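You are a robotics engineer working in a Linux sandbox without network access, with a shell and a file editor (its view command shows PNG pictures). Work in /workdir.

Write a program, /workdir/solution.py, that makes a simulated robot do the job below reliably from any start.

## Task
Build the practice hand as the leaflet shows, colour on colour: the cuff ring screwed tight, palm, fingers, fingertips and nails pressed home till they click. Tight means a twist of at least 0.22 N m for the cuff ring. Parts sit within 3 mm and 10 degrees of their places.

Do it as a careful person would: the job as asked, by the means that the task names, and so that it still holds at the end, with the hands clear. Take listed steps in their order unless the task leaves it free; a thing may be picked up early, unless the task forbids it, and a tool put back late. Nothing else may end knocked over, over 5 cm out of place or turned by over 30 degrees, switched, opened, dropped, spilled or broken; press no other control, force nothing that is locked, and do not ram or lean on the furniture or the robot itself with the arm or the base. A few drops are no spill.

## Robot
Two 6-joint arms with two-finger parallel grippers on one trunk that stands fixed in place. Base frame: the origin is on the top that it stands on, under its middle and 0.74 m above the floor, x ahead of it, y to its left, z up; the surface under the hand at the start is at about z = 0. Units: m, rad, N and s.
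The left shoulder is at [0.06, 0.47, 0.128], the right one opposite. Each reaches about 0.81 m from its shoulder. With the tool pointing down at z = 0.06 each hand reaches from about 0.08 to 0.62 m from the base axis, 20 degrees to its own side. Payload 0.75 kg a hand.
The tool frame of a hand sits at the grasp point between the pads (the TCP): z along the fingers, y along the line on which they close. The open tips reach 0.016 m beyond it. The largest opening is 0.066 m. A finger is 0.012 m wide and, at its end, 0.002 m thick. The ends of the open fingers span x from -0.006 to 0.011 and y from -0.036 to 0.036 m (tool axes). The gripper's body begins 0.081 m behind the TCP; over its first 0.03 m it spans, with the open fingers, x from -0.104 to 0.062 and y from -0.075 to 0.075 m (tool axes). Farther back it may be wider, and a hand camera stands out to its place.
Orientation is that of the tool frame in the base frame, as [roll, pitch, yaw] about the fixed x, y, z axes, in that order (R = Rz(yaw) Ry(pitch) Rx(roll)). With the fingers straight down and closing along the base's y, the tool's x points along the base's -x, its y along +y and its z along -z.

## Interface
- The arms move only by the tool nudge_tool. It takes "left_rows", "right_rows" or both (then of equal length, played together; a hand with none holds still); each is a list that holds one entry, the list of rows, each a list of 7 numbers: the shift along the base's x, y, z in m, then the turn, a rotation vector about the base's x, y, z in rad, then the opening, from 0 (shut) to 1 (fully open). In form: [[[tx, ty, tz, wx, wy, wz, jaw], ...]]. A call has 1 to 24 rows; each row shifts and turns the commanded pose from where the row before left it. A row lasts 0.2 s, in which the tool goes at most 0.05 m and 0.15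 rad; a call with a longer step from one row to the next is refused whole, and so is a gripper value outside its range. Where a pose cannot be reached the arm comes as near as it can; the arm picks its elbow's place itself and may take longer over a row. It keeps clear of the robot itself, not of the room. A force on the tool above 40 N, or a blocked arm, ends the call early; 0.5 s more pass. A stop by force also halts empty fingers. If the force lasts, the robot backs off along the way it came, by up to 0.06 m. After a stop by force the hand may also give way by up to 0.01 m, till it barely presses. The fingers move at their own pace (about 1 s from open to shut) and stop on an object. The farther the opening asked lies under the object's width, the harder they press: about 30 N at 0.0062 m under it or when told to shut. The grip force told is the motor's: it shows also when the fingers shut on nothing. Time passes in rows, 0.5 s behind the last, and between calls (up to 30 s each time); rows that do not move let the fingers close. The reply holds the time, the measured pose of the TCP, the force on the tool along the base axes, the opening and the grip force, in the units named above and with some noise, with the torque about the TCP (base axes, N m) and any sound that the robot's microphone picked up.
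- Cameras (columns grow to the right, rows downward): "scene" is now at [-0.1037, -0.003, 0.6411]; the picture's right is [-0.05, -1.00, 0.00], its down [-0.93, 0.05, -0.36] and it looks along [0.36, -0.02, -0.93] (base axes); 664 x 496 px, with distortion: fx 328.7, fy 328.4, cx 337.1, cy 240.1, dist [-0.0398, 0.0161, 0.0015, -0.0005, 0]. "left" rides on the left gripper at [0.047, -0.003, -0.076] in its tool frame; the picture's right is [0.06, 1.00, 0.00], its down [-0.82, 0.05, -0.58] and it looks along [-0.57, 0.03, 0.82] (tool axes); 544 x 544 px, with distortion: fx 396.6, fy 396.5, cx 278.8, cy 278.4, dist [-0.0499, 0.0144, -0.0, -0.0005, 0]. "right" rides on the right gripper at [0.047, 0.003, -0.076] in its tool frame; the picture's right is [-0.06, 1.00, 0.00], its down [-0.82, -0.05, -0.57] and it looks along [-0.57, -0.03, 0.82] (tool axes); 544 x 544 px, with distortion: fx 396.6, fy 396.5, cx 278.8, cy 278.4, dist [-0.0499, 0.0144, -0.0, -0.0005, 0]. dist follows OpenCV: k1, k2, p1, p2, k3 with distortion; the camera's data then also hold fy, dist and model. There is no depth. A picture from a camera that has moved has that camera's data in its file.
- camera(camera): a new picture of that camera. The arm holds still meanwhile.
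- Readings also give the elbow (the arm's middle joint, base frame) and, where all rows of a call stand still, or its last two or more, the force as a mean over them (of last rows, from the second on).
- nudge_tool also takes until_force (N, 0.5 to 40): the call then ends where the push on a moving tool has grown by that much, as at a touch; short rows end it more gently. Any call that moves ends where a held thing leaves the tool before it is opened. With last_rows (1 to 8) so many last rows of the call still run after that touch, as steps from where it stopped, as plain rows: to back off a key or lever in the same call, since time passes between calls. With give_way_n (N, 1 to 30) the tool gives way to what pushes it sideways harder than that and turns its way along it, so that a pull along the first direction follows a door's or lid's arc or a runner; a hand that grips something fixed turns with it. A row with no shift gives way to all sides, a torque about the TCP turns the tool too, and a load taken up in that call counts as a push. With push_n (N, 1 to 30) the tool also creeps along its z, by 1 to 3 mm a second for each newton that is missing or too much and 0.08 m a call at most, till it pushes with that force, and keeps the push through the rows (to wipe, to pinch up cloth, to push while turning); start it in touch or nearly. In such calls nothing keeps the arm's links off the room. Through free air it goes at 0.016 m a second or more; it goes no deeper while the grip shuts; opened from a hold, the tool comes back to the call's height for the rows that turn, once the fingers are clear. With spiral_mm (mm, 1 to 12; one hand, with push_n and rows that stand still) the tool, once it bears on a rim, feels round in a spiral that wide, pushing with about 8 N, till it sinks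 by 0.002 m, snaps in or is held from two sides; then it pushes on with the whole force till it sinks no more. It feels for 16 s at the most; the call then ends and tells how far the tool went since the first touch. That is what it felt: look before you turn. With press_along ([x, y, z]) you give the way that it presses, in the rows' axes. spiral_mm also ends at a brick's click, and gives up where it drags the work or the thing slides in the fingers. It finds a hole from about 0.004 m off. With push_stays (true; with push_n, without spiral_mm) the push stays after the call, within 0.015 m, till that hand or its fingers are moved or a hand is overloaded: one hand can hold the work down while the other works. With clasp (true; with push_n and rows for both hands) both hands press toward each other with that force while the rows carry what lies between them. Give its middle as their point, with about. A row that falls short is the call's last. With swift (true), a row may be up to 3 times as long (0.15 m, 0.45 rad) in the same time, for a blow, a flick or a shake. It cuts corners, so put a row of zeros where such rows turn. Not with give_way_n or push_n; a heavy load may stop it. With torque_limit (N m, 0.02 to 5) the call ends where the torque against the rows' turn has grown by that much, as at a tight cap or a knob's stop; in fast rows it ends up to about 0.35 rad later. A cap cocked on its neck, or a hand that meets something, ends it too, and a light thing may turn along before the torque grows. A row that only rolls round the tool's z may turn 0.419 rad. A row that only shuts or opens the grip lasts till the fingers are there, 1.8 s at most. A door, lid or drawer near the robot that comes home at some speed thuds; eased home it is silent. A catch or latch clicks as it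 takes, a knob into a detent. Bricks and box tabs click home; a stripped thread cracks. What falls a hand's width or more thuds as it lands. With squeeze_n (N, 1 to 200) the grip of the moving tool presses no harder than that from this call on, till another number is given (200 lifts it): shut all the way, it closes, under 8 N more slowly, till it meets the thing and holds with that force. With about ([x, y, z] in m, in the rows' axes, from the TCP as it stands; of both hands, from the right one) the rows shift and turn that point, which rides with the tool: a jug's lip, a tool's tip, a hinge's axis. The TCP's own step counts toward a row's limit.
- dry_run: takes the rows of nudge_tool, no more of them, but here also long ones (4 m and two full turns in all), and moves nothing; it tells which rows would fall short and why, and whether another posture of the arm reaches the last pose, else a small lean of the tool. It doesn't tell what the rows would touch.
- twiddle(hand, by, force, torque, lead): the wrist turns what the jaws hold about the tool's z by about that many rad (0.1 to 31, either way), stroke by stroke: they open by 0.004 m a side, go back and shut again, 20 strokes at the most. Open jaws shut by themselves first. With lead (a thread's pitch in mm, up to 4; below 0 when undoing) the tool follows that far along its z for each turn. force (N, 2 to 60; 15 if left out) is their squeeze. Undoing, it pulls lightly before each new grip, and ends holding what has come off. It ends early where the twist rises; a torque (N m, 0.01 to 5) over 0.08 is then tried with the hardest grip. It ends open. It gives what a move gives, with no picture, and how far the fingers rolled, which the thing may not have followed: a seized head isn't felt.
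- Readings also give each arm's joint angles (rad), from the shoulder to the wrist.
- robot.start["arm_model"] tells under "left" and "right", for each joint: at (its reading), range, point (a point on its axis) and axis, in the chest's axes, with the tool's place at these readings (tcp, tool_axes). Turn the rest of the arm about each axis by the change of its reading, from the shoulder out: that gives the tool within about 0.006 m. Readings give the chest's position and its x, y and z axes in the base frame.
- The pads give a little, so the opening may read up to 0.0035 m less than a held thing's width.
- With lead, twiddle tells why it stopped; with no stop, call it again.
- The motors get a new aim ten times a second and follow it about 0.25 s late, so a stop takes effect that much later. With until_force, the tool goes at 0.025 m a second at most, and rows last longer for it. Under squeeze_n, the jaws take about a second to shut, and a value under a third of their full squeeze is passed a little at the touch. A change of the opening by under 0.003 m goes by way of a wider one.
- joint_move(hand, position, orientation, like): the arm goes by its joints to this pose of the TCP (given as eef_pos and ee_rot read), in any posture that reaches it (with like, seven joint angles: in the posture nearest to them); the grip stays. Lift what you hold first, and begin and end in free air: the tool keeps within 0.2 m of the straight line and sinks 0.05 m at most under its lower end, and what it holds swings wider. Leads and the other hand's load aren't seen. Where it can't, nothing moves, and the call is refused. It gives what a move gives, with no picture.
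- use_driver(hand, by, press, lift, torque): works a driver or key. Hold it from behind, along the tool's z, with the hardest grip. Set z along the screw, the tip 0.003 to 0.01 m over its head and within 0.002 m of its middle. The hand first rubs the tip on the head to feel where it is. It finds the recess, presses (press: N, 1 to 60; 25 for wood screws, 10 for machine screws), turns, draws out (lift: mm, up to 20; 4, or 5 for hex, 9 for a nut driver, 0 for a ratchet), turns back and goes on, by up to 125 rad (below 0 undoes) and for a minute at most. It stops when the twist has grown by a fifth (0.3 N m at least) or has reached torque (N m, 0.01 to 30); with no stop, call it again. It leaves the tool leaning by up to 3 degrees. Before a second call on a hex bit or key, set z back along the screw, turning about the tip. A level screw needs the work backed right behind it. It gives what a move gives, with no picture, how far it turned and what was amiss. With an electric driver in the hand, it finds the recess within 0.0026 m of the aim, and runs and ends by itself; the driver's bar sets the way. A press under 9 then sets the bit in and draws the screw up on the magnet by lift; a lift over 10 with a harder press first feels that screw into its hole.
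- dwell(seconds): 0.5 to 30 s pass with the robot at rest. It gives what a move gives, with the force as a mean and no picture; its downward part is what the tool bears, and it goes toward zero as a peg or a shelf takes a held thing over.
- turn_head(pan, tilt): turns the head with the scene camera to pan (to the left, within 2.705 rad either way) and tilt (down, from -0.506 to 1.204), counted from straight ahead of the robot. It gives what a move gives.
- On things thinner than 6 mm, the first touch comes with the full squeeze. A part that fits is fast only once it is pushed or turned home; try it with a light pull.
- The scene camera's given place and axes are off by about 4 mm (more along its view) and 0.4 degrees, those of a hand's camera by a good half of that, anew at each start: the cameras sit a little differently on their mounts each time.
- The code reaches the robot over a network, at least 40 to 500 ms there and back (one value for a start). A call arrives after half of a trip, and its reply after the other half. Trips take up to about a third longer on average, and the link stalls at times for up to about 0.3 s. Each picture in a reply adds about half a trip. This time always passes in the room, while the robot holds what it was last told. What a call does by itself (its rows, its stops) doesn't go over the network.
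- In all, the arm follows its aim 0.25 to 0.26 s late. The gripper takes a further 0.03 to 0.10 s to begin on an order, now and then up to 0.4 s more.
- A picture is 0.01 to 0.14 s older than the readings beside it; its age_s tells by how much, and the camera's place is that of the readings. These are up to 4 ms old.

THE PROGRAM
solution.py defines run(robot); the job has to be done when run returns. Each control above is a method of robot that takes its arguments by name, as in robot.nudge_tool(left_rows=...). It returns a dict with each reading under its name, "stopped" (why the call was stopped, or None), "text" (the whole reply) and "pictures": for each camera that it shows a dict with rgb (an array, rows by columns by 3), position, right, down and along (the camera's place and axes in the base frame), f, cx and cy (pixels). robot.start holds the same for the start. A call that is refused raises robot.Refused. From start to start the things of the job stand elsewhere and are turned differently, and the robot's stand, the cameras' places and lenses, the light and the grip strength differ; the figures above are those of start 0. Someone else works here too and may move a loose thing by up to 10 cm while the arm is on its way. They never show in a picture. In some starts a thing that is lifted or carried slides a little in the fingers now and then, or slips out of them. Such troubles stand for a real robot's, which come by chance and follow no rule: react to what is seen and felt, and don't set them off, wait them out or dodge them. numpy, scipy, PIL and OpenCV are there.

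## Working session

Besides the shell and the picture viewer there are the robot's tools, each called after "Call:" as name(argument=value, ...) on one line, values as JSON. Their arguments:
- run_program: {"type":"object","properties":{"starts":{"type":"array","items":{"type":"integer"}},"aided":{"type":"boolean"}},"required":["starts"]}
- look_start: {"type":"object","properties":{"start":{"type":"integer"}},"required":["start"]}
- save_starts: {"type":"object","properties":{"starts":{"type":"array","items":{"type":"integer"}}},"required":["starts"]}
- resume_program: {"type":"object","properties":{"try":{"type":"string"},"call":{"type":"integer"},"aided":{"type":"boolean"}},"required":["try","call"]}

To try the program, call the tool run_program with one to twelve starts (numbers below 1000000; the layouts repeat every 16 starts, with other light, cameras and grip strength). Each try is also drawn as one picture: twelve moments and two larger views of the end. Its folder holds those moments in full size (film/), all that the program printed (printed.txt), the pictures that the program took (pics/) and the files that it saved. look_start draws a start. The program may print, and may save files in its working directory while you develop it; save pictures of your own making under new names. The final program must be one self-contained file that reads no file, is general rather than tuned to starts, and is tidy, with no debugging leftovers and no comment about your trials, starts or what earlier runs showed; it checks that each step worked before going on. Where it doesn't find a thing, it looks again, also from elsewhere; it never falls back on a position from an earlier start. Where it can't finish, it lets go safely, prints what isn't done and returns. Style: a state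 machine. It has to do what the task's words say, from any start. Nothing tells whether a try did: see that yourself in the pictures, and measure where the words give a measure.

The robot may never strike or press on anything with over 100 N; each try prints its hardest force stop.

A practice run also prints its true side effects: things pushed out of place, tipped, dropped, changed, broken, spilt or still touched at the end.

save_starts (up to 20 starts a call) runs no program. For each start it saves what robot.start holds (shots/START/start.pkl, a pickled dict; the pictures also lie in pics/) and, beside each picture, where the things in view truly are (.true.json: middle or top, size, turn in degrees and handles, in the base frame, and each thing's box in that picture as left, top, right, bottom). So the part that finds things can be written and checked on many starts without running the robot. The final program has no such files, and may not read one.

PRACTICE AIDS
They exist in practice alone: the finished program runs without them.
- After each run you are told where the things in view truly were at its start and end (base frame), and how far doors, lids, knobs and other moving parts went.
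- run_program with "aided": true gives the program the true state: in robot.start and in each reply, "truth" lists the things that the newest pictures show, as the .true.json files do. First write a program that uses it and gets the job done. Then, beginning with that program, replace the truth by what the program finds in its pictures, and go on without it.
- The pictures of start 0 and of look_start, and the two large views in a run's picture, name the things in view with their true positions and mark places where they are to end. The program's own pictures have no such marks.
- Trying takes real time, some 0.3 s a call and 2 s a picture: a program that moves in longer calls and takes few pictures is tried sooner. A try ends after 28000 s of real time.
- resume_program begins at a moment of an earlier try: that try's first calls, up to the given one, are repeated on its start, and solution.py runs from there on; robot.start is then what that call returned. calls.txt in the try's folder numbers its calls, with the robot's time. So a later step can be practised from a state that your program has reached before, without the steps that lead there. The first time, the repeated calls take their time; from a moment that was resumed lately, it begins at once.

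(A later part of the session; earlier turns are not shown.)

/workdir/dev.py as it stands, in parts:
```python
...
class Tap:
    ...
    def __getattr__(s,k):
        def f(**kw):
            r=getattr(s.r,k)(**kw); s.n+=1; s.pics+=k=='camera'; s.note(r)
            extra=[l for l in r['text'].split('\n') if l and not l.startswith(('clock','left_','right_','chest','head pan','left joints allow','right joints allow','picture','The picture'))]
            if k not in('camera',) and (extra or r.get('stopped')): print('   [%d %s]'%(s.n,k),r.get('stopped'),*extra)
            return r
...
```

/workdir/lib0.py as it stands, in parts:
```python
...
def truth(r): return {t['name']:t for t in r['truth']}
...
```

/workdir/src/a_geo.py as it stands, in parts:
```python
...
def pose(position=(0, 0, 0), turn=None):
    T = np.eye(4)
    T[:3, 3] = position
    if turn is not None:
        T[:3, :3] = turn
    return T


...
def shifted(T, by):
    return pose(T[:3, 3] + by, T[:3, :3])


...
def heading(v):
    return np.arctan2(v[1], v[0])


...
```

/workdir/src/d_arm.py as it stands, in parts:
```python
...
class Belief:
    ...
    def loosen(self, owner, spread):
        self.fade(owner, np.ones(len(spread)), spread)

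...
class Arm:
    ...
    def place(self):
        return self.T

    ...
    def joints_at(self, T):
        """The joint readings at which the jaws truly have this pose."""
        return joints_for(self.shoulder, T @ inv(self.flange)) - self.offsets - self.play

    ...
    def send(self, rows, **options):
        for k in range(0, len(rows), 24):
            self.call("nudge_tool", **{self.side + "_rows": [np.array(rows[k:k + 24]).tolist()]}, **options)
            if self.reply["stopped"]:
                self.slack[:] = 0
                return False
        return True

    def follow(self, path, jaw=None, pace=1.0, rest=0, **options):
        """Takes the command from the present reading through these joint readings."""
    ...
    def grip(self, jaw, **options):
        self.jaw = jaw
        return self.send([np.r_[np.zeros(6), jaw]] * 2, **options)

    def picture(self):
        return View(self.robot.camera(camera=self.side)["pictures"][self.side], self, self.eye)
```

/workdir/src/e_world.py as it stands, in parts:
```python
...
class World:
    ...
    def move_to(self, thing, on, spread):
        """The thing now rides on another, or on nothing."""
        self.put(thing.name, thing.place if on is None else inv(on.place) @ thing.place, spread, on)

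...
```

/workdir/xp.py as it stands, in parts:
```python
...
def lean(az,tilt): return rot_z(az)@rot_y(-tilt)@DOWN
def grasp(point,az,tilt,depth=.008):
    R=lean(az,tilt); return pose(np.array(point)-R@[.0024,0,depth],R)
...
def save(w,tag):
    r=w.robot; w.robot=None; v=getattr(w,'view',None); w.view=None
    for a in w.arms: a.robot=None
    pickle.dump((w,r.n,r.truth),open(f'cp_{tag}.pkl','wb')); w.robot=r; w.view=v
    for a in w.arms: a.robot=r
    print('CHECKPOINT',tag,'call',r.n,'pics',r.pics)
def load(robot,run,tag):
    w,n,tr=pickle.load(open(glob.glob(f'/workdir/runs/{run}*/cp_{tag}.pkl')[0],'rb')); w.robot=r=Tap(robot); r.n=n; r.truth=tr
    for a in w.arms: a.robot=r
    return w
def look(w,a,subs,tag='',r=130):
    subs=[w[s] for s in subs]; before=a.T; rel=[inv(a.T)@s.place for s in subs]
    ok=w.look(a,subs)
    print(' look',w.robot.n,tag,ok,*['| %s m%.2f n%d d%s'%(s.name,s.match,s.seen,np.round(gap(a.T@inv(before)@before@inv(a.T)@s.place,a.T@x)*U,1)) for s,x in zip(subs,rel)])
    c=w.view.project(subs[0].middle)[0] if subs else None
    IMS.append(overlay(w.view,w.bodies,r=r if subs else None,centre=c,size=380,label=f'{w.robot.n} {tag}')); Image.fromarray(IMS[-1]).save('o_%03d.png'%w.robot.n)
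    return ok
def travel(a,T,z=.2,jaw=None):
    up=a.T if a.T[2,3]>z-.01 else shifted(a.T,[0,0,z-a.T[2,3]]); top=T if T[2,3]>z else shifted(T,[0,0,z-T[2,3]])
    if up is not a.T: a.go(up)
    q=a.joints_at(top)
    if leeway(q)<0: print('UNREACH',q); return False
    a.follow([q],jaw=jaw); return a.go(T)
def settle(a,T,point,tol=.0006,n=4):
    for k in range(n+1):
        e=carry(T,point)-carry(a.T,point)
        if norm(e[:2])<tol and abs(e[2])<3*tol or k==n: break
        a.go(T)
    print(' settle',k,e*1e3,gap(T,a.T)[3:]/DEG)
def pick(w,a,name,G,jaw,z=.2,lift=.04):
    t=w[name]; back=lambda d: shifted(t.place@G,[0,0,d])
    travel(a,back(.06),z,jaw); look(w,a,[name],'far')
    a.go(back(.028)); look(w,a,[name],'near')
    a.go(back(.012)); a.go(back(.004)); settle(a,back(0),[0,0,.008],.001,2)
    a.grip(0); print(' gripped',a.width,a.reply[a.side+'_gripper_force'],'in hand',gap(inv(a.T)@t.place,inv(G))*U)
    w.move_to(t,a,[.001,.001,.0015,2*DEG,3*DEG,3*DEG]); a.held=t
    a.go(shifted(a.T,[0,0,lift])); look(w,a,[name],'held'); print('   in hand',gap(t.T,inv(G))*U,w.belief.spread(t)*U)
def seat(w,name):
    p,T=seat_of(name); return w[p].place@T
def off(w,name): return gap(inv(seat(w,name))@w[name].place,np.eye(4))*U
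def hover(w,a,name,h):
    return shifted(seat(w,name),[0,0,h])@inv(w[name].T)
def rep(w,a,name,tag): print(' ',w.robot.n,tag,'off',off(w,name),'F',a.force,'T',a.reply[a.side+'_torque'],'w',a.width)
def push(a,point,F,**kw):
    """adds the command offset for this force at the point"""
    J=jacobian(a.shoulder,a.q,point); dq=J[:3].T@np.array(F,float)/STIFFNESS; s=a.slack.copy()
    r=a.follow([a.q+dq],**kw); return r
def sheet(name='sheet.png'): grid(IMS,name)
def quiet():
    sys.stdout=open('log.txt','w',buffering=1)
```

```bash
cd /workdir; cat >> xp.py <<'E'
def spiral(w,a,name,F=10,mm=4,n=2,**kw):
    a.send([np.r_[np.zeros(6),a.jaw]]*n,push_n=F,spiral_mm=mm,press_along=[0,0,-1],**kw); a.slack[:]=0; rep(w,a,name,'spiral t=%.1f'%w.robot.clock)
def tr(w,*names):
    for n in names: t=w.robot.truth.get(n); print('   TRUE',n,t and (t['centre'],t['yaw'],t['tilt'],t['foot_top_z']))
def roll(a,by,step=.14,**kw):
    n=int(np.ceil(abs(by)/step)); return a.send([np.r_[0,0,0,0,0,-by/n,a.jaw]]*n,**kw)
E
sed -i "s/if k not in('camera',) and (extra or r.get('stopped')): print('   \[%d %s\]'%(s.n,k),r.get('stopped'),\*extra)/if k not in('camera',) and extra: print('   [%d %s]'%(s.n,k),*dict.fromkeys(x.replace('; the commanded pose is now the measured one','; RESET') for x in extra))/" dev.py
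cat > solution.py <<'E'
import sys; sys.path.insert(0,'/workdir')
from xp import *
def run(robot):
  quiet()
  try:
    w=load(robot,'013','ringon'); L,R=w.arms; t=w['ring']; G=inv(t.T)
    def st(tag): print(w.robot.n,tag,'q6 %.1f'%(R.q[5]/DEG),'Tz',R.reply['right_torque'],'F',R.force,'off',off(w,'ring')[:3])
    def again():
        R.grip(1); w.put('ring',pose([0,0,.022]),[.0005,.0005,.002,.01,.01,.01],w['base']); 
        def at(h,q6):
            T=pose(w['ring'].place[:3,3]+[0,0,G[2,3]+h],lean(heading(w['base'].place[:3,3]-R.shoulder)-q6,0)); return T
        R.go(shifted(R.T,[0,0,.02])); R.follow([R.joints_at(at(.02,-2.9))]); look(w,R,['ring','base'],'again',250); tr(w,'ring','base')
        R.go(at(.008,-2.9)); R.go(at(0,-2.9)); settle(R,at(0,-2.9),[0,0,.01],.001,2); R.grip(0); w.move_to(t,R,SEATED); st('gripped')
    roll(R,2.9-R.q[5],torque_limit=.2); st('first')
    again()
    for k in range(11):
        ok=roll(R,.52,torque_limit=.15); st('turn')
        if not ok: break
    R.picture(); tr(w,'ring','base')
    if ok:
        again()
        for k in range(11):
            ok=roll(R,.52,torque_limit=.15); st('turn')
            if not ok: break
        R.picture(); tr(w,'ring','base')
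    save(w,'ringsnug')
    for k in range(14):
        roll(R,.03); st('creep')
        if abs(R.reply['right_torque'][2])>.48: break
    R.picture(); tr(w,'ring','base')
    R.grip(1); w.put('ring',pose([0,0,.020]),[.0005,.0005,.002,.01,.01,.01],w['base']); R.go(shifted(R.T,[0,0,.06])); look(w,R,['ring','base'],'done',250); tr(w,'ring','base'); print(t.T[:3,3])
    save(w,'ring')
    # palm
    t=w['palm']; w.belief.loosen(t,[.002,.002,0,0,0,.02]); G=grasp([-3*MM,0,.078],0,0,.010)
    print(R.joints_at(t.place@G),R.joints_at(seat(w,'palm')@G))
    pick(w,R,'palm',G,.8,.2,.03)
    travel(R,hover(w,R,'palm',.05),.21); look(w,R,['base','palm'],'over',270); rep(w,R,'palm','over')
    R.go(hover(w,R,'palm',.025)); look(w,R,['base','palm'],'over',270); rep(w,R,'palm','over')
    for h in (.020,.016):
        R.go(hover(w,R,'palm',h)); rep(w,R,'palm','h%g'%h)
    save(w,'palmover')
    spiral(w,R,'palm',12)
    w.belief.loosen(t,[.001]*3+[.03]*3); look(w,R,['base','palm'],'sp',270); rep(w,R,'palm','looked'); tr(w,'palm')
    save(w,'palmin')
    for k in range(7):
        push(R,t.place[:3,3],[0,0,-4]); rep(w,R,'palm','push')
        if 'click' in R.reply['text'] or R.force[2]>34: break
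    w.belief.loosen(t,[.001]*3+[.03]*3); look(w,R,['base','palm'],'pressed',270); rep(w,R,'palm','looked'); tr(w,'palm')
  finally: sheet()
E
```

```text
(no output)
```

Call:
resume_program(try="013_start8", call=75, aided=true)

```text
start 8: the program ran to its end; ended at 210 s after 77 calls; force stops 0; side effects: hand palm is still touched; picture: runs/014_start8/film.png
truly, at the start (base frame, m): practice hand base middle [0.211, 0.017, 0.019], turned 8.0 degrees; wrist piece middle [0.059, 0.199, 0.025], turned -80.0 degrees; cuff ring middle [0.075, -0.132, 0.008], turned -136.0 degrees; palm piece middle [0.331, -0.139, 0.055], turned -2.0 degrees; red-banded finger middle [0.119, 0.254, 0.019], turned -90.0 degrees; red-banded fingertip middle [0.189, 0.464, 0.018], turned 10.0 degrees; red nail tip middle [0.236, -0.224, 0.03], turned -57.0 degrees; yellow-banded finger middle [0.318, 0.435, 0.025], turned 70.0 degrees; yellow-banded fingertip middle [0.162, 0.347, 0.02], turned -74.0 degrees; green-banded finger middle [0.353, 0.049, 0.027], turned 158.0 degrees; green-banded fingertip middle [0.263, 0.289, 0.032], turned -130.0 degrees; blue-banded finger middle [0.257, 0.126, 0.026], turned 134.0 degrees; blue-banded fingertip middle [0.098, 0.026, 0.021], turned 69.0 degrees; purple-banded finger middle [0.339, 0.185, 0.02], turned -165.0 degrees; purple-banded fingertip middle [0.249, 0.376, 0.028], turned -143.0 degrees; finger board middle [0.247, 0.285, 0.009], turned -90.0 degrees
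truly, at the end (base frame, m): practice hand base middle [0.189, -0.027, 0.019], turned 64.0 degrees; wrist piece middle [0.189, -0.027, 0.05], turned 64.0 degrees; cuff ring middle [0.189, -0.027, 0.026], turned -175.0 degrees; palm piece middle [0.193, -0.044, 0.129], turned 77.0 degrees; red-banded finger middle [0.119, 0.254, 0.019], turned -90.0 degrees; red-banded fingertip middle [0.189, 0.464, 0.018], turned 10.0 degrees; red nail tip middle [0.237, -0.225, 0.03], turned -57.0 degrees; yellow-banded finger middle [0.318, 0.435, 0.025], turned 70.0 degrees; yellow-banded fingertip middle [0.162, 0.347, 0.02], turned -74.0 degrees; yellow nail tip middle [0.289, -0.306, 0.03], turned -57.0 degrees; green-banded finger middle [0.353, 0.049, 0.027], turned 158.0 degrees; green-banded fingertip middle [0.263, 0.289, 0.032], turned -130.0 degrees; green nail tip middle [0.211, -0.185, 0.03], turned -57.0 degrees; blue-banded finger middle [0.257, 0.126, 0.026], turned 134.0 degrees; blue-banded fingertip middle [0.098, 0.026, 0.021], turned 69.0 degrees; blue nail tip middle [0.185, -0.144, 0.03], turned -57.0 degrees
```

```bash
cd /workdir; cat $(ls -d runs/* | tail -1)/log.txt | cut -c1-350
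```

```text
76 first q6 168.3 Tz [0.04, 0.35, 0.09] F [-3.5 -5.3  1.7] off [ 0.09 -1.61  2.7 ]
 look 81 again True | ring m0.61 n275 d[ 0.9 -0.5  0.7 -0.   0.1 -0.1] | base m0.84 n219 d[ 0.7 -0.6 -0.3 -0.   0.1 -0.1]
   TRUE ring ([0.197, -0.03, 0.03], 42.0, 0, [0.022, 0.037])
   TRUE base ([0.197, -0.03, 0.019], 76.0, 0, [0.0, 0.038])
 settle 2 [-0.64 -0.94 -0.15] [-0.03  0.19  0.2 ]
86 gripped q6 -166.2 Tz [0.14, 0.04, 0.09] F [ 0.4 -1.8 -3.5] off [ 0.17 -0.13  3.95]
87 turn q6 -136.2 Tz [-0.16, 0.17, 0.11] F [1.7 3.9 0.3] off [ 0.23 -0.64  3.84]
88 turn q6 -105.1 Tz [-0.31, 0.1, 0.09] F [ 1.3  2.1 -0.6] off [ 0.01 -0.88  3.86]
89 turn q6 -74.7 Tz [-0.17, 0.1, 0.09] F [ 0.6 -2.  -2.4] off [-0.31 -1.13  4.03]
90 turn q6 -44.7 Tz [0.0, 0.12, 0.13] F [-1.  -7.6 -4.3] off [-1.23 -0.54  5.07]
91 turn q6 -15.2 Tz [0.0, 0.27, 0.14] F [-1.2 -7.5 -0.8] off [-1.51  0.28  5.59]
92 turn q6 14.4 Tz [0.21, 0.25, 0.07] F [-1.3 -7.3 -8.7] off [-1.05  1.23  6.08]
93 turn q6 43.3 Tz [0.04, 0.16, 0.12] F [-0.7 -4.8 -7.8] off [-0.51  1.5   6.08]
94 turn q6 72.3 Tz [0.11, 0.02, 0.13] F [-1.6 -5.2 -7.5] off [-0.24  3.03  5.98]
95 turn q6 101.2 Tz [0.14, -0.03, 0.1] F [-1.2  0.4 -5.8] off [1.65 6.25 5.41]
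96 turn q6 131.0 Tz [0.02, 0.02, 0.11] F [ 1.6  5.1 -1.9] off [3.29 8.04 3.54]
97 turn q6 160.7 Tz [-0.18, 0.32, 0.08] F [ 0.7  6.7 -1.9] off [3.31 7.57 3.73]
   TRUE ring ([0.19, -0.026, 0.028], 79.0, 0, [0.02, 0.035])
   TRUE base ([0.19, -0.026, 0.019], 67.0, 0, [0.0, 0.038])
 look 103 again True | ring m0.65 n239 d[-6.3  3.9 -0.9  0.2  0.2  0.4] | base m0.82 n230 d[-6.5  3.8 -0.   0.2  0.3  0.4]
   TRUE ring ([0.19, -0.026, 0.028], 79.0, 0, [0.02, 0.035])
   TRUE base ([0.19, -0.026, 0.019], 67.0, 0, [0.0, 0.038])
 settle 0 [ 0.62 -0.1   2.22] [-0.16 -0.34  0.2 ]
106 gripped q6 -166.6 Tz [0.03, 0.19, 0.08] F [ 0.5 -1.   4. ] off [ 0.16 -0.03  2.12]
107 turn q6 -137.5 Tz [-0.41, -0.1, 0.11] F [1.1 2.1 8. ] off [-1.04  3.07  1.65]
108 turn q6 -106.8 Tz [-0.5, 0.15, 0.09] F [0.8 1.3 8.5] off [-1.35  4.58  0.98]
109 turn q6 -76.4 Tz [-0.48, 0.17, 0.09] F [1.6 3.8 6.8] off [-0.88  6.1   0.54]
110 turn q6 -45.5 Tz [-0.22, 0.29, 0.08] F [1.7 1.5 1.8] off [0.18 7.33 0.39]
111 turn q6 -14.9 Tz [0.07, 0.39, 0.17] F [ 0.6 -0.8  0.5] off [1.35 8.09 0.33]
112 turn q6 15.3 Tz [0.27, 0.03, 0.08] F [ 1.1 -3.5  0.3] off [2.5  7.84 0.32]
113 turn q6 44.9 Tz [-0.07, -0.15, 0.11] F [ 0.  -3.8  0.1] off [3.89 7.02 0.34]
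114 turn q6 74.4 Tz [-0.19, -0.11, 0.15] F [ 1.8 -1.1 -0.3] off [4.67 5.71 0.31]
   [115 nudge_tool] stopped in row 4 (right hand): the torque grew by the amount asked; RESET
115 turn q6 86.0 Tz [0.08, -0.03, -0.27] F [-1.3  1.5  0.7] off [3.9  7.04 0.32]
   TRUE ring ([0.189, -0.027, 0.026], -174.0, 0, [0.019, 0.034])
   TRUE base ([0.189, -0.027, 0.019], 64.0, 0, [0.0, 0.038])
CHECKPOINT ringsnug call 116 pics 4
117 creep q6 85.5 Tz [-0.07, 0.18, 0.37] F [-0.2  0.2  4.2] off [3.85 7.16 0.32]
118 creep q6 86.8 Tz [-0.15, 0.17, 0.59] F [0.4 0.6 0.7] off [3.9  7.05 0.24]
   TRUE ring ([0.189, -0.027, 0.026], -175.0, 0, [0.019, 0.034])
   TRUE base ([0.189, -0.027, 0.019], 64.0, 0, [0.0, 0.038])
 look 122 done True | ring m0.56 n209 d[-5.2  3.2 -0.4  0.1 -0.1  0.6] | base m0.93 n228 d[-5.1  3.2 -0.2  0.1 -0.   0.6]
   TRUE ring ([0.189, -0.027, 0.026], -175.0, 0, [0.019, 0.034])
   TRUE base ([0.189, -0.027, 0.019], 64.0, 0, [0.0, 0.038])
[0.   0.   0.02]
CHECKPOINT ring call 122 pics 6
[0.84 0.33 1.59 0.03 1.24 0.87] [ 1.26  0.36  1.33  0.03  1.47 -0.08]
 look 126 far True | palm m0.81 n391 d[-1.6  2.8  0.5  0.1  0.  -0.2]
 look 128 near True | palm m0.80 n462 d[-0.1  0.3  0.2 -0.   0.  -0. ]
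 settle 1 [0.56 0.04 0.8 ] [ 0.08 -0.11 -0.05]
 gripped 0.0229 31.0 in hand [-1.3   0.37 -2.5  -0.08 -0.11  0.06]
 look 134 held True | palm m0.76 n540 d[ 0.3  0.3 -0.1  0.2 -0.1 -0. ]
   in hand [-1.59  0.73 -2.38 -0.26 -0.25  0.06] [0.18 0.23 0.13 0.27 0.26 0.25]
 look 138 over False | base m0.11 n128 d[ 0. -0.  0.  0.  0.  0.] | palm m0.72 n537 d[-0. -0. -0.  0.  0.  0.]
  138 over off [ 0.47 -1.53 49.74  0.16  0.    0.38] F [3.6 9.7 1. ] T [-0.06, 0.08, -0.04] w 0.0229
 look 140 over False | base m0.10 n145 d[-0.  0.  0.  0. -0. -0.] | palm m0.72 n534 d[-0.  0.  0.  0. -0.  0.]
  140 over off [-1.22  0.17 23.15 -0.12  0.1   0.48] F [2.3 5.5 1. ] T [-0.05, 0.0, 0.08] w 0.0229
  141 h0.02 off [-0.2   1.46 22.14  0.23 -0.14 -0.14] F [0.5 0.9 1.9] T [-0.12, -0.02, 0.08] w 0.0229
  142 h0.016 off [ 1.07  0.33 16.85  0.01 -0.04 -0.23] F [0.8 2.4 0.7] T [-0.05, 0.05, 0.0] w 0.0229
CHECKPOINT palmover call 142 pics 11
   [143 nudge_tool] the right tool went since the first touch: [0.0003, -0.0021, -0.0009]
  143 spiral t=203.8 off [-0.4  -0.04 11.91  0.18 -0.72 -0.23] F [-3.  -7.8  8.6] T [-0.11, 0.09, 0.07] w 0.0229
 look 144 sp False | base m0.10 n145 d[ 0. -0. -0. -0. -0.  0.] | palm m0.73 n549 d[ 0. -0.  0. -0. -0.  0.]
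  144 looked off [-0.4  -0.04 11.91  0.18 -0.72 -0.23] F [-3.  -7.8  8.6] T [-0.11, 0.09, 0.07] w 0.0229
   TRUE palm ([0.19, -0.044, 0.129], 77.0, 3, [0.072, 0.186])
CHECKPOINT palmin call 144 pics 12
  145 push off [-0.13 -0.24 11.89  0.18 -0.6  -0.06] F [-3.1 -6.4 11.5] T [-0.06, 0.12, -0.04] w 0.0229
  146 push off [-0.12 -0.31 11.89  0.18 -0.53  0.22] F [-2.1 -1.9 17. ] T [-0.26, 0.29, -0.05] w 0.0229
  147 push off [ 0.16 -0.85 11.8   0.06 -0.59  0.22] F [-2.5 -2.7 19.3] T [-0.1, 0.4, 0.05] w 0.0229
  148 push off [ 0.33 -1.12 11.7   0.06 -0.59  0.22] F [-2.4 -2.5 22.8] T [-0.17, 0.32, -0.03] w 0.0229
  149 push off [-0.12 -3.52 11.03 -0.4  -0.42  0.23] F [-3.3 -7.4 23.5] T [0.04, 0.21, 0.1] w 0.0232
  150 push off [-0.02 -4.67 10.85 -0.63 -0.42  0.23] F [-2.1 -5.7 27.4] T [0.12, 0.23, 0.07] w 0.0232
  151 push off [-0.08 -5.84 10.66 -0.8  -0.31  0.29] F [-1.8 -5.2 30.3] T [0.01, 0.25, 0.08] w 0.0232
 look 152 pressed False | base m0.31 n141 d[-0.  0.  0.  0.  0. -0.] | palm m0.77 n578 d[ 0.  0. -0. -0.  0. -0.]
  152 looked off [-0.08 -5.84 10.66 -0.8  -0.31  0.29] F [-1.8 -5.2 30.3] T [0.01, 0.25, 0.08] w 0.0232
   TRUE palm ([0.193, -0.044, 0.129], 77.0, 4, [0.071, 0.186])
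```

```bash
cd /workdir && ls -la && wc -l src/*.py dev.py xp.py && cat src/a_geo.py src/b_shape.py
```

```text
total 108
drwxr-xr-x 10 agent agent  4096 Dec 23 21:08 .
drwxr-xr-x 22 root  root   4096 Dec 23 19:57 ..
drwxr-xr-x  2 agent agent  4096 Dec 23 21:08 __pycache__
-rw-r--r--  1 agent agent   671 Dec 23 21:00 an.py
-rw-r--r--  1 agent agent 23378 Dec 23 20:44 ba.pkl
-rw-r--r--  1 agent agent  3074 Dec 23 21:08 dev.py
-rw-r--r--  1 agent agent  2103 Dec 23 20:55 dim.json
-rw-r--r--  1 agent agent  1525 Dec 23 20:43 dim0.py
-rw-r--r--  1 agent agent  6431 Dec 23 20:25 lib0.py
-rw-r--r--  1 agent agent  1346 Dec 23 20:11 lv.py
-rw-r--r--  1 agent agent  1005 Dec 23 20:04 mont.py
drwxr-xr-x  2 agent agent  4096 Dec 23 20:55 old
drwxr-xr-x  2 agent agent  4096 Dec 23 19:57 pics
drwxr-xr-x 16 agent agent  4096 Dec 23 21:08 runs
drwxr-xr-x 18 agent agent  4096 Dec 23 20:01 shots
-rw-r--r--  1 agent agent  2533 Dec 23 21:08 solution.py
drwxr-xr-x  2 agent agent  4096 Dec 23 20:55 src
drwxr-xr-x  3 agent agent  4096 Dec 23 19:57 start0
drwxr-xr-x  2 agent agent  4096 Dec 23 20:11 v
-rw-r--r--  1 agent agent  3696 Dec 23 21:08 xp.py
   82 src/a_geo.py
  217 src/b_shape.py
  285 src/c_see.py
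  214 src/d_arm.py
  133 src/e_world.py
   51 dev.py
   69 xp.py
 1051 total
import numpy as np
import cv2
from scipy.spatial.transform import Rotation

MM = 0.001
DEG = np.pi / 180
UP = np.array([0.0, 0.0, 1.0])


# ---------------------------------------------------------------- geometry

def rot(vector):
    return cv2.Rodrigues(np.asarray(vector, float))[0]


def rotvec(matrix):
    return Rotation.from_matrix(matrix).as_rotvec()


def rot_x(a):
    c, s = np.cos(a), np.sin(a)
    return np.array([[1, 0, 0], [0, c, -s], [0, s, c]])


def rot_y(a):
    c, s = np.cos(a), np.sin(a)
    return np.array([[c, 0, s], [0, 1, 0], [-s, 0, c]])


def rot_z(a):
    c, s = np.cos(a), np.sin(a)
    return np.array([[c, -s, 0], [s, c, 0], [0, 0, 1]])


def pose(position=(0, 0, 0), turn=None):
    T = np.eye(4)
    T[:3, 3] = position
    if turn is not None:
        T[:3, :3] = turn
    return T


def inv(T):
    return pose(-T[:3, :3].T @ T[:3, 3], T[:3, :3].T)


def carry(T, points):
    return np.asarray(points, float) @ T[:3, :3].T + T[:3, 3]


def shifted(T, by):
    return pose(T[:3, 3] + by, T[:3, :3])


def nudged(T, step):
    """T shifted by step[:3] and turned by step[3:] about its own origin."""
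    return pose(T[:3, 3] + step[:3], rot(step[3:]) @ T[:3, :3])


def gap(A, B):
    """The step that takes B to A."""
    return np.r_[A[:3, 3] - B[:3, 3], rotvec(A[:3, :3] @ B[:3, :3].T)]


def norm(v):
    return np.linalg.norm(v, axis=-1)


def wrap(a):
    return (a + np.pi) % (2 * np.pi) - np.pi


def heading(v):
    return np.arctan2(v[1], v[0])


def level(a):
    return np.array([np.cos(a), np.sin(a), 0.0])


def tilt_of(T):
    return np.arccos(np.clip(T[2, 2], -1, 1))
# ---------------------------------------------------------------- shapes of the parts (mm)
# A part's frame: origin under its socket, z up, the thumb toward -x, the nails toward -y.

ANY, SKIN, WHITE, DARK, METAL, HOLE, RED, YELLOW, GREEN, BLUE, PURPLE, GOLD, JAW = range(13)
COLOURS = ("red", "yellow", "green", "blue", "purple")
PAINT = dict(zip(COLOURS, (RED, YELLOW, GREEN, BLUE, PURPLE)))


class Shape:
    """A stack of convex slabs and flat faces. Pieces of one surface have no edge between them."""

    def __init__(self):
        self.chunks, self.pieces, self.count, self.surfaces = [], [], 0, 0

    def surface(self):
        self.surfaces += 1
        return self.surfaces

    def add(self, points, stuff, surface=None, normal=(0, 0, 0), height=None, trust=1.0):
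        points = np.asarray(points, float) * MM
        height = points[:, 2].mean() if height is None else height * MM
        self.chunks.append(points)
        self.pieces.append((self.count, self.count + len(points), stuff,
                            surface or self.surface(), height, trust, *normal))
        self.count += len(points)

    def loft(self, rings, stuff, cap=None, trust=1.0):
        surface = self.surface()
        for low, high in zip(rings, rings[1:]):
            self.add(np.r_[low, high], stuff, surface, trust=trust)
        if cap is not None:
            self.add(rings[-1], cap, normal=UP, trust=trust)

    def prism(self, rings, stuff, trust=1.0):
        """A loft of few corners (counterclockwise), with an edge round every face."""
        for low, high in zip(rings, rings[1:]):
            for a in range(len(low)):
                quad = np.array([low[a - 1], low[a], high[a], high[a - 1]])
                self.add(quad, stuff, normal=np.cross(quad[1] - quad[0], quad[3] - quad[0]),
                         height=rings[-1][0, 2], trust=trust)
        self.add(rings[-1], stuff, normal=UP, trust=trust)

    def peg(self, x, y, z, size):
        wide, narrow, deep, high, bevel = size
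        self.prism([key(x, y, z, wide, narrow, deep), key(x, y, z + high - bevel, wide, narrow, deep),
                    key(x, y, z + high, wide - 2.4 * bevel, narrow - 1.6 * bevel, deep - 2 * bevel)], WHITE)

    def socket(self, rim, stuff, size):
        self.add(rim, stuff, normal=-UP)
        self.add(key(0, 0, -0.02, size[0] + 2, size[1] + 1.6, size[2] + 1.6), ANY, normal=-UP, trust=0.5)

    def done(self):
        self.points = np.concatenate(self.chunks)
        table = np.array(self.pieces, float)
        self.start, self.end, self.stuff, self.surface_of = table[:, :4].T.astype(int)
        self.height, self.trust, self.normal = table[:, 4], table[:, 5], table[:, 6:]
        self.low, self.high = self.points.min(0), self.points.max(0)
        self.middle = (self.low + self.high) / 2
        return self


def oval(z, rx, ry=None, x=0.0, y=0.0, corners=40):
    a = np.arange(corners) * 2 * np.pi / corners
    swell = 1 + (np.pi / corners) ** 2 / 3
    ry = rx if ry is None else ry
    return np.c_[x + swell * rx * np.cos(a), y + swell * ry * np.sin(a), np.full(corners, z)]


def key(x, y, z, wide, narrow, deep):
    return np.array([[x - wide / 2, y - deep / 2, z], [x + wide / 2, y - deep / 2, z],
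                     [x + narrow / 2, y + deep / 2, z], [x - narrow / 2, y + deep / 2, z]])


def box(x, y, z, wide, deep):
    return key(x, y, z, wide, wide, deep)


def base_shape():
    radius, high, boss, top = DIM["base"]
    s = Shape()
    s.loft([oval(0, radius, corners=90), oval(high, radius, corners=90)], DARK, DARK)
    s.loft([oval(high, boss), oval(top, boss)], ANY, trust=0.1)
    s.add(oval(top, boss, corners=60), METAL, normal=UP)
    s.peg(0, 0, top, DIM["base peg"])
    return s.done()


def wrist_shape():
    flange, thick, rx0, ry0, rx1, ry1, rx2, ry2, top = DIM["wrist"]
    s = Shape()
    s.loft([oval(0, flange), oval(thick, flange)], SKIN, SKIN)
    s.socket(oval(0, flange), SKIN, DIM["base peg"])
    at = np.linspace(0, 1, 7)
    rx, ry = (np.polyval(np.polyfit([0, 0.5, 1], r, 2), at) for r in ((rx0, rx1, rx2), (ry0, ry1, ry2)))
    s.loft([oval(thick + (top - thick) * t, a, b) for t, a, b in zip(at, rx, ry)], SKIN, SKIN)
    s.peg(0, 0, top, DIM["wrist peg"])
    return s.done()


def ring_shape():
    grip, grip_high, outer, inner, high = DIM["ring"]
    s = Shape()
    s.loft([oval(0, grip, corners=60), oval(grip_high, grip, corners=60),
            oval(high, outer, corners=60)], GOLD, GOLD)
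    s.add(oval(high + 0.02, inner, corners=60), ANY, normal=UP)
    return s.done()


def palm_shape():
    s = Shape()
    for limb in ("palm body", "palm thumb"):
        rings = [oval(z, (x1 - x0) / 2, ry, (x0 + x1) / 2, y) for z, x0, x1, ry, y in DIM[limb]]
        s.loft(rings, SKIN, trust=0.05)
        if limb == "palm body":
            s.socket(rings[0], SKIN, DIM["wrist peg"])
    for colour in COLOURS:
        x, z, radius = DIM[colour + " stub"]
        band = z - DIM["band"][0]
        s.loft([oval(band - d, radius, x=x) for d in (8, 4, 0)], SKIN, trust=0.1)
        s.loft([oval(band, radius, x=x), oval(z, radius, x=x)], PAINT[colour], PAINT[colour])
        s.peg(x, 0, z, DIM["peg"])
    return s.done()


def finger_shape(colour):
    foot, head, bend, top = DIM[colour + " finger"]
    band = DIM["band"][1]
    s = Shape()
    s.loft([oval(0, foot), oval(band, foot)], PAINT[colour])
    s.socket(oval(0, foot), PAINT[colour], DIM["peg"])
    rings = [oval(band, foot)]
    for t, swell, share, y in DIM["finger profile"]:
        rings.append(oval(band + (top - band) * t, (foot + (head - foot) * t) * swell, x=bend * share, y=y))
    s.loft(rings + [oval(top, head, x=bend)], SKIN, SKIN)
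    s.peg(bend, 0, top, DIM["peg"])
    return s.done()


def tip_shape(colour):
    foot, radius, shelf, top, cut, slot = DIM[colour + " tip"]
    band = DIM["band"][1]
    dome, belly, slot_wide, slot_deep = DIM["tip"]
    s = Shape()
    s.loft([oval(0, foot), oval(band, foot)], PAINT[colour])
    s.socket(oval(0, foot), PAINT[colour], DIM["peg"])
    rings = [oval(band + (shelf - band) * t, foot + (radius - foot) * t + belly * 4 * t * (1 - t))
             for t in np.linspace(0, 1, 6)]
    surface, flat = s.surface(), s.surface()
    for low, high in zip(rings, rings[1:]):
        s.add(np.r_[low, high], SKIN, surface)
    s.add(rings[-1], SKIN, normal=UP)
    s.add(box(0, -slot, shelf + 0.02, slot_wide, slot_deep), HOLE, normal=UP)
    neck = top - dome * radius
    steps = [(shelf, radius), ((shelf + neck) / 2, radius)]
    steps += [(neck + dome * radius * np.sin(a), radius * np.cos(a)) for a in np.arange(0, 85, 12) * DEG]
    rings = [np.maximum(oval(z, r), [-99, -cut, 0]) for z, r in steps]
    chords = [box(0, -cut, z, 2 * np.sqrt(max(r * r - cut * cut, 0)), 0) for z, r in steps]
    for k in range(len(steps) - 1):
        s.add(np.r_[rings[k], rings[k + 1], chords[k], chords[k + 1]], SKIN, surface)
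        if k < 8:
            s.add(np.r_[chords[k], chords[k + 1]], SKIN, flat, normal=(0, -1, 0),
                  height=(steps[k][0] + steps[k + 1][0]) / 2 + 0.01)
    return s.done()


def nail_shape(colour, tab=True):
    """Its origin is the middle of the tab's root."""
    wide, front = DIM[colour + " nail"]
    back, backing, backing_wide, tab_wide, tab_deep, tab_long, curve = DIM["nail"]
    s = Shape()
    if tab:
        s.prism([box(0, 0, -tab_long, tab_wide, tab_deep), box(0, 0, 0, tab_wide, tab_deep)], SKIN)

    def arc(z, half, y):
        x = np.linspace(-1, 1, 9) * half
        return np.c_[x, y - front + x * x / (curve * wide), np.full(9, z)]

    arcs = [arc(z, share * wide / 2, y) for z, share, y in DIM["nail profile"]]
    shell, skin = s.surface(), s.surface()
    half = backing_wide * wide / 2
    for k, (low, high) in enumerate(zip(arcs, arcs[1:])):
        z0, z1 = low[0, 2], high[0, 2]
        s.add(np.r_[low, high, low + (0, 0.8, 0), high + (0, 0.8, 0)], PAINT[colour], shell, height=(z0 + z1) / 2)
        if k < 3:
            block = np.concatenate([box(0, back - 0.5, z, 2 * half, 1) for z in (z0, backing if k == 2 else z1)])
            for side in (-1, 1):
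                s.add(block, SKIN, skin, normal=(0, side, 0), height=(z0 + z1) / 2 + 0.01 * side, trust=0.5)
    s.add(np.r_[arc(backing, half - 0.5, 1.0), box(0, back - 0.5, backing, 2 * half, 1)], SKIN, normal=(0, 1, 0.1),
          height=14, trust=0.2)
    return s.done()


def board_shape(nails):
    long, wide, high = DIM["board"]
    s = Shape()
    s.prism([box(0, 0, 0, long, wide), box(0, 0, high, long, wide)], DARK, trust=0.4)
    if nails:
        pitch, row, block_wide, block_deep, top, peg_row = DIM["nail board"]
        for k in range(-2, 3):
            s.prism([box(k * pitch, row, z, block_wide, block_deep) for z in (high, top)], WHITE)
        s.peg(0, peg_row, high, DIM["palm peg"])
    else:
        pitch, row = DIM["finger board"]
        for k in range(-2, 3):
            for y in (-row, row):
                s.peg(k * pitch, y, high, DIM["board peg"])
    return s.done()


def jaws_shape(width):
    """Both gripper fingers in the tool's frame."""
    s = Shape()
    for side in (-1, 1):
        rings = [np.array([[x, side * (width / MM / 2 + y), z] for x in (x0, x1) for y in (inner, outer)])
                 for z, x0, x1, inner, outer in DIM["jaw"]]
        s.loft(rings, JAW)
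    return s.done()
```

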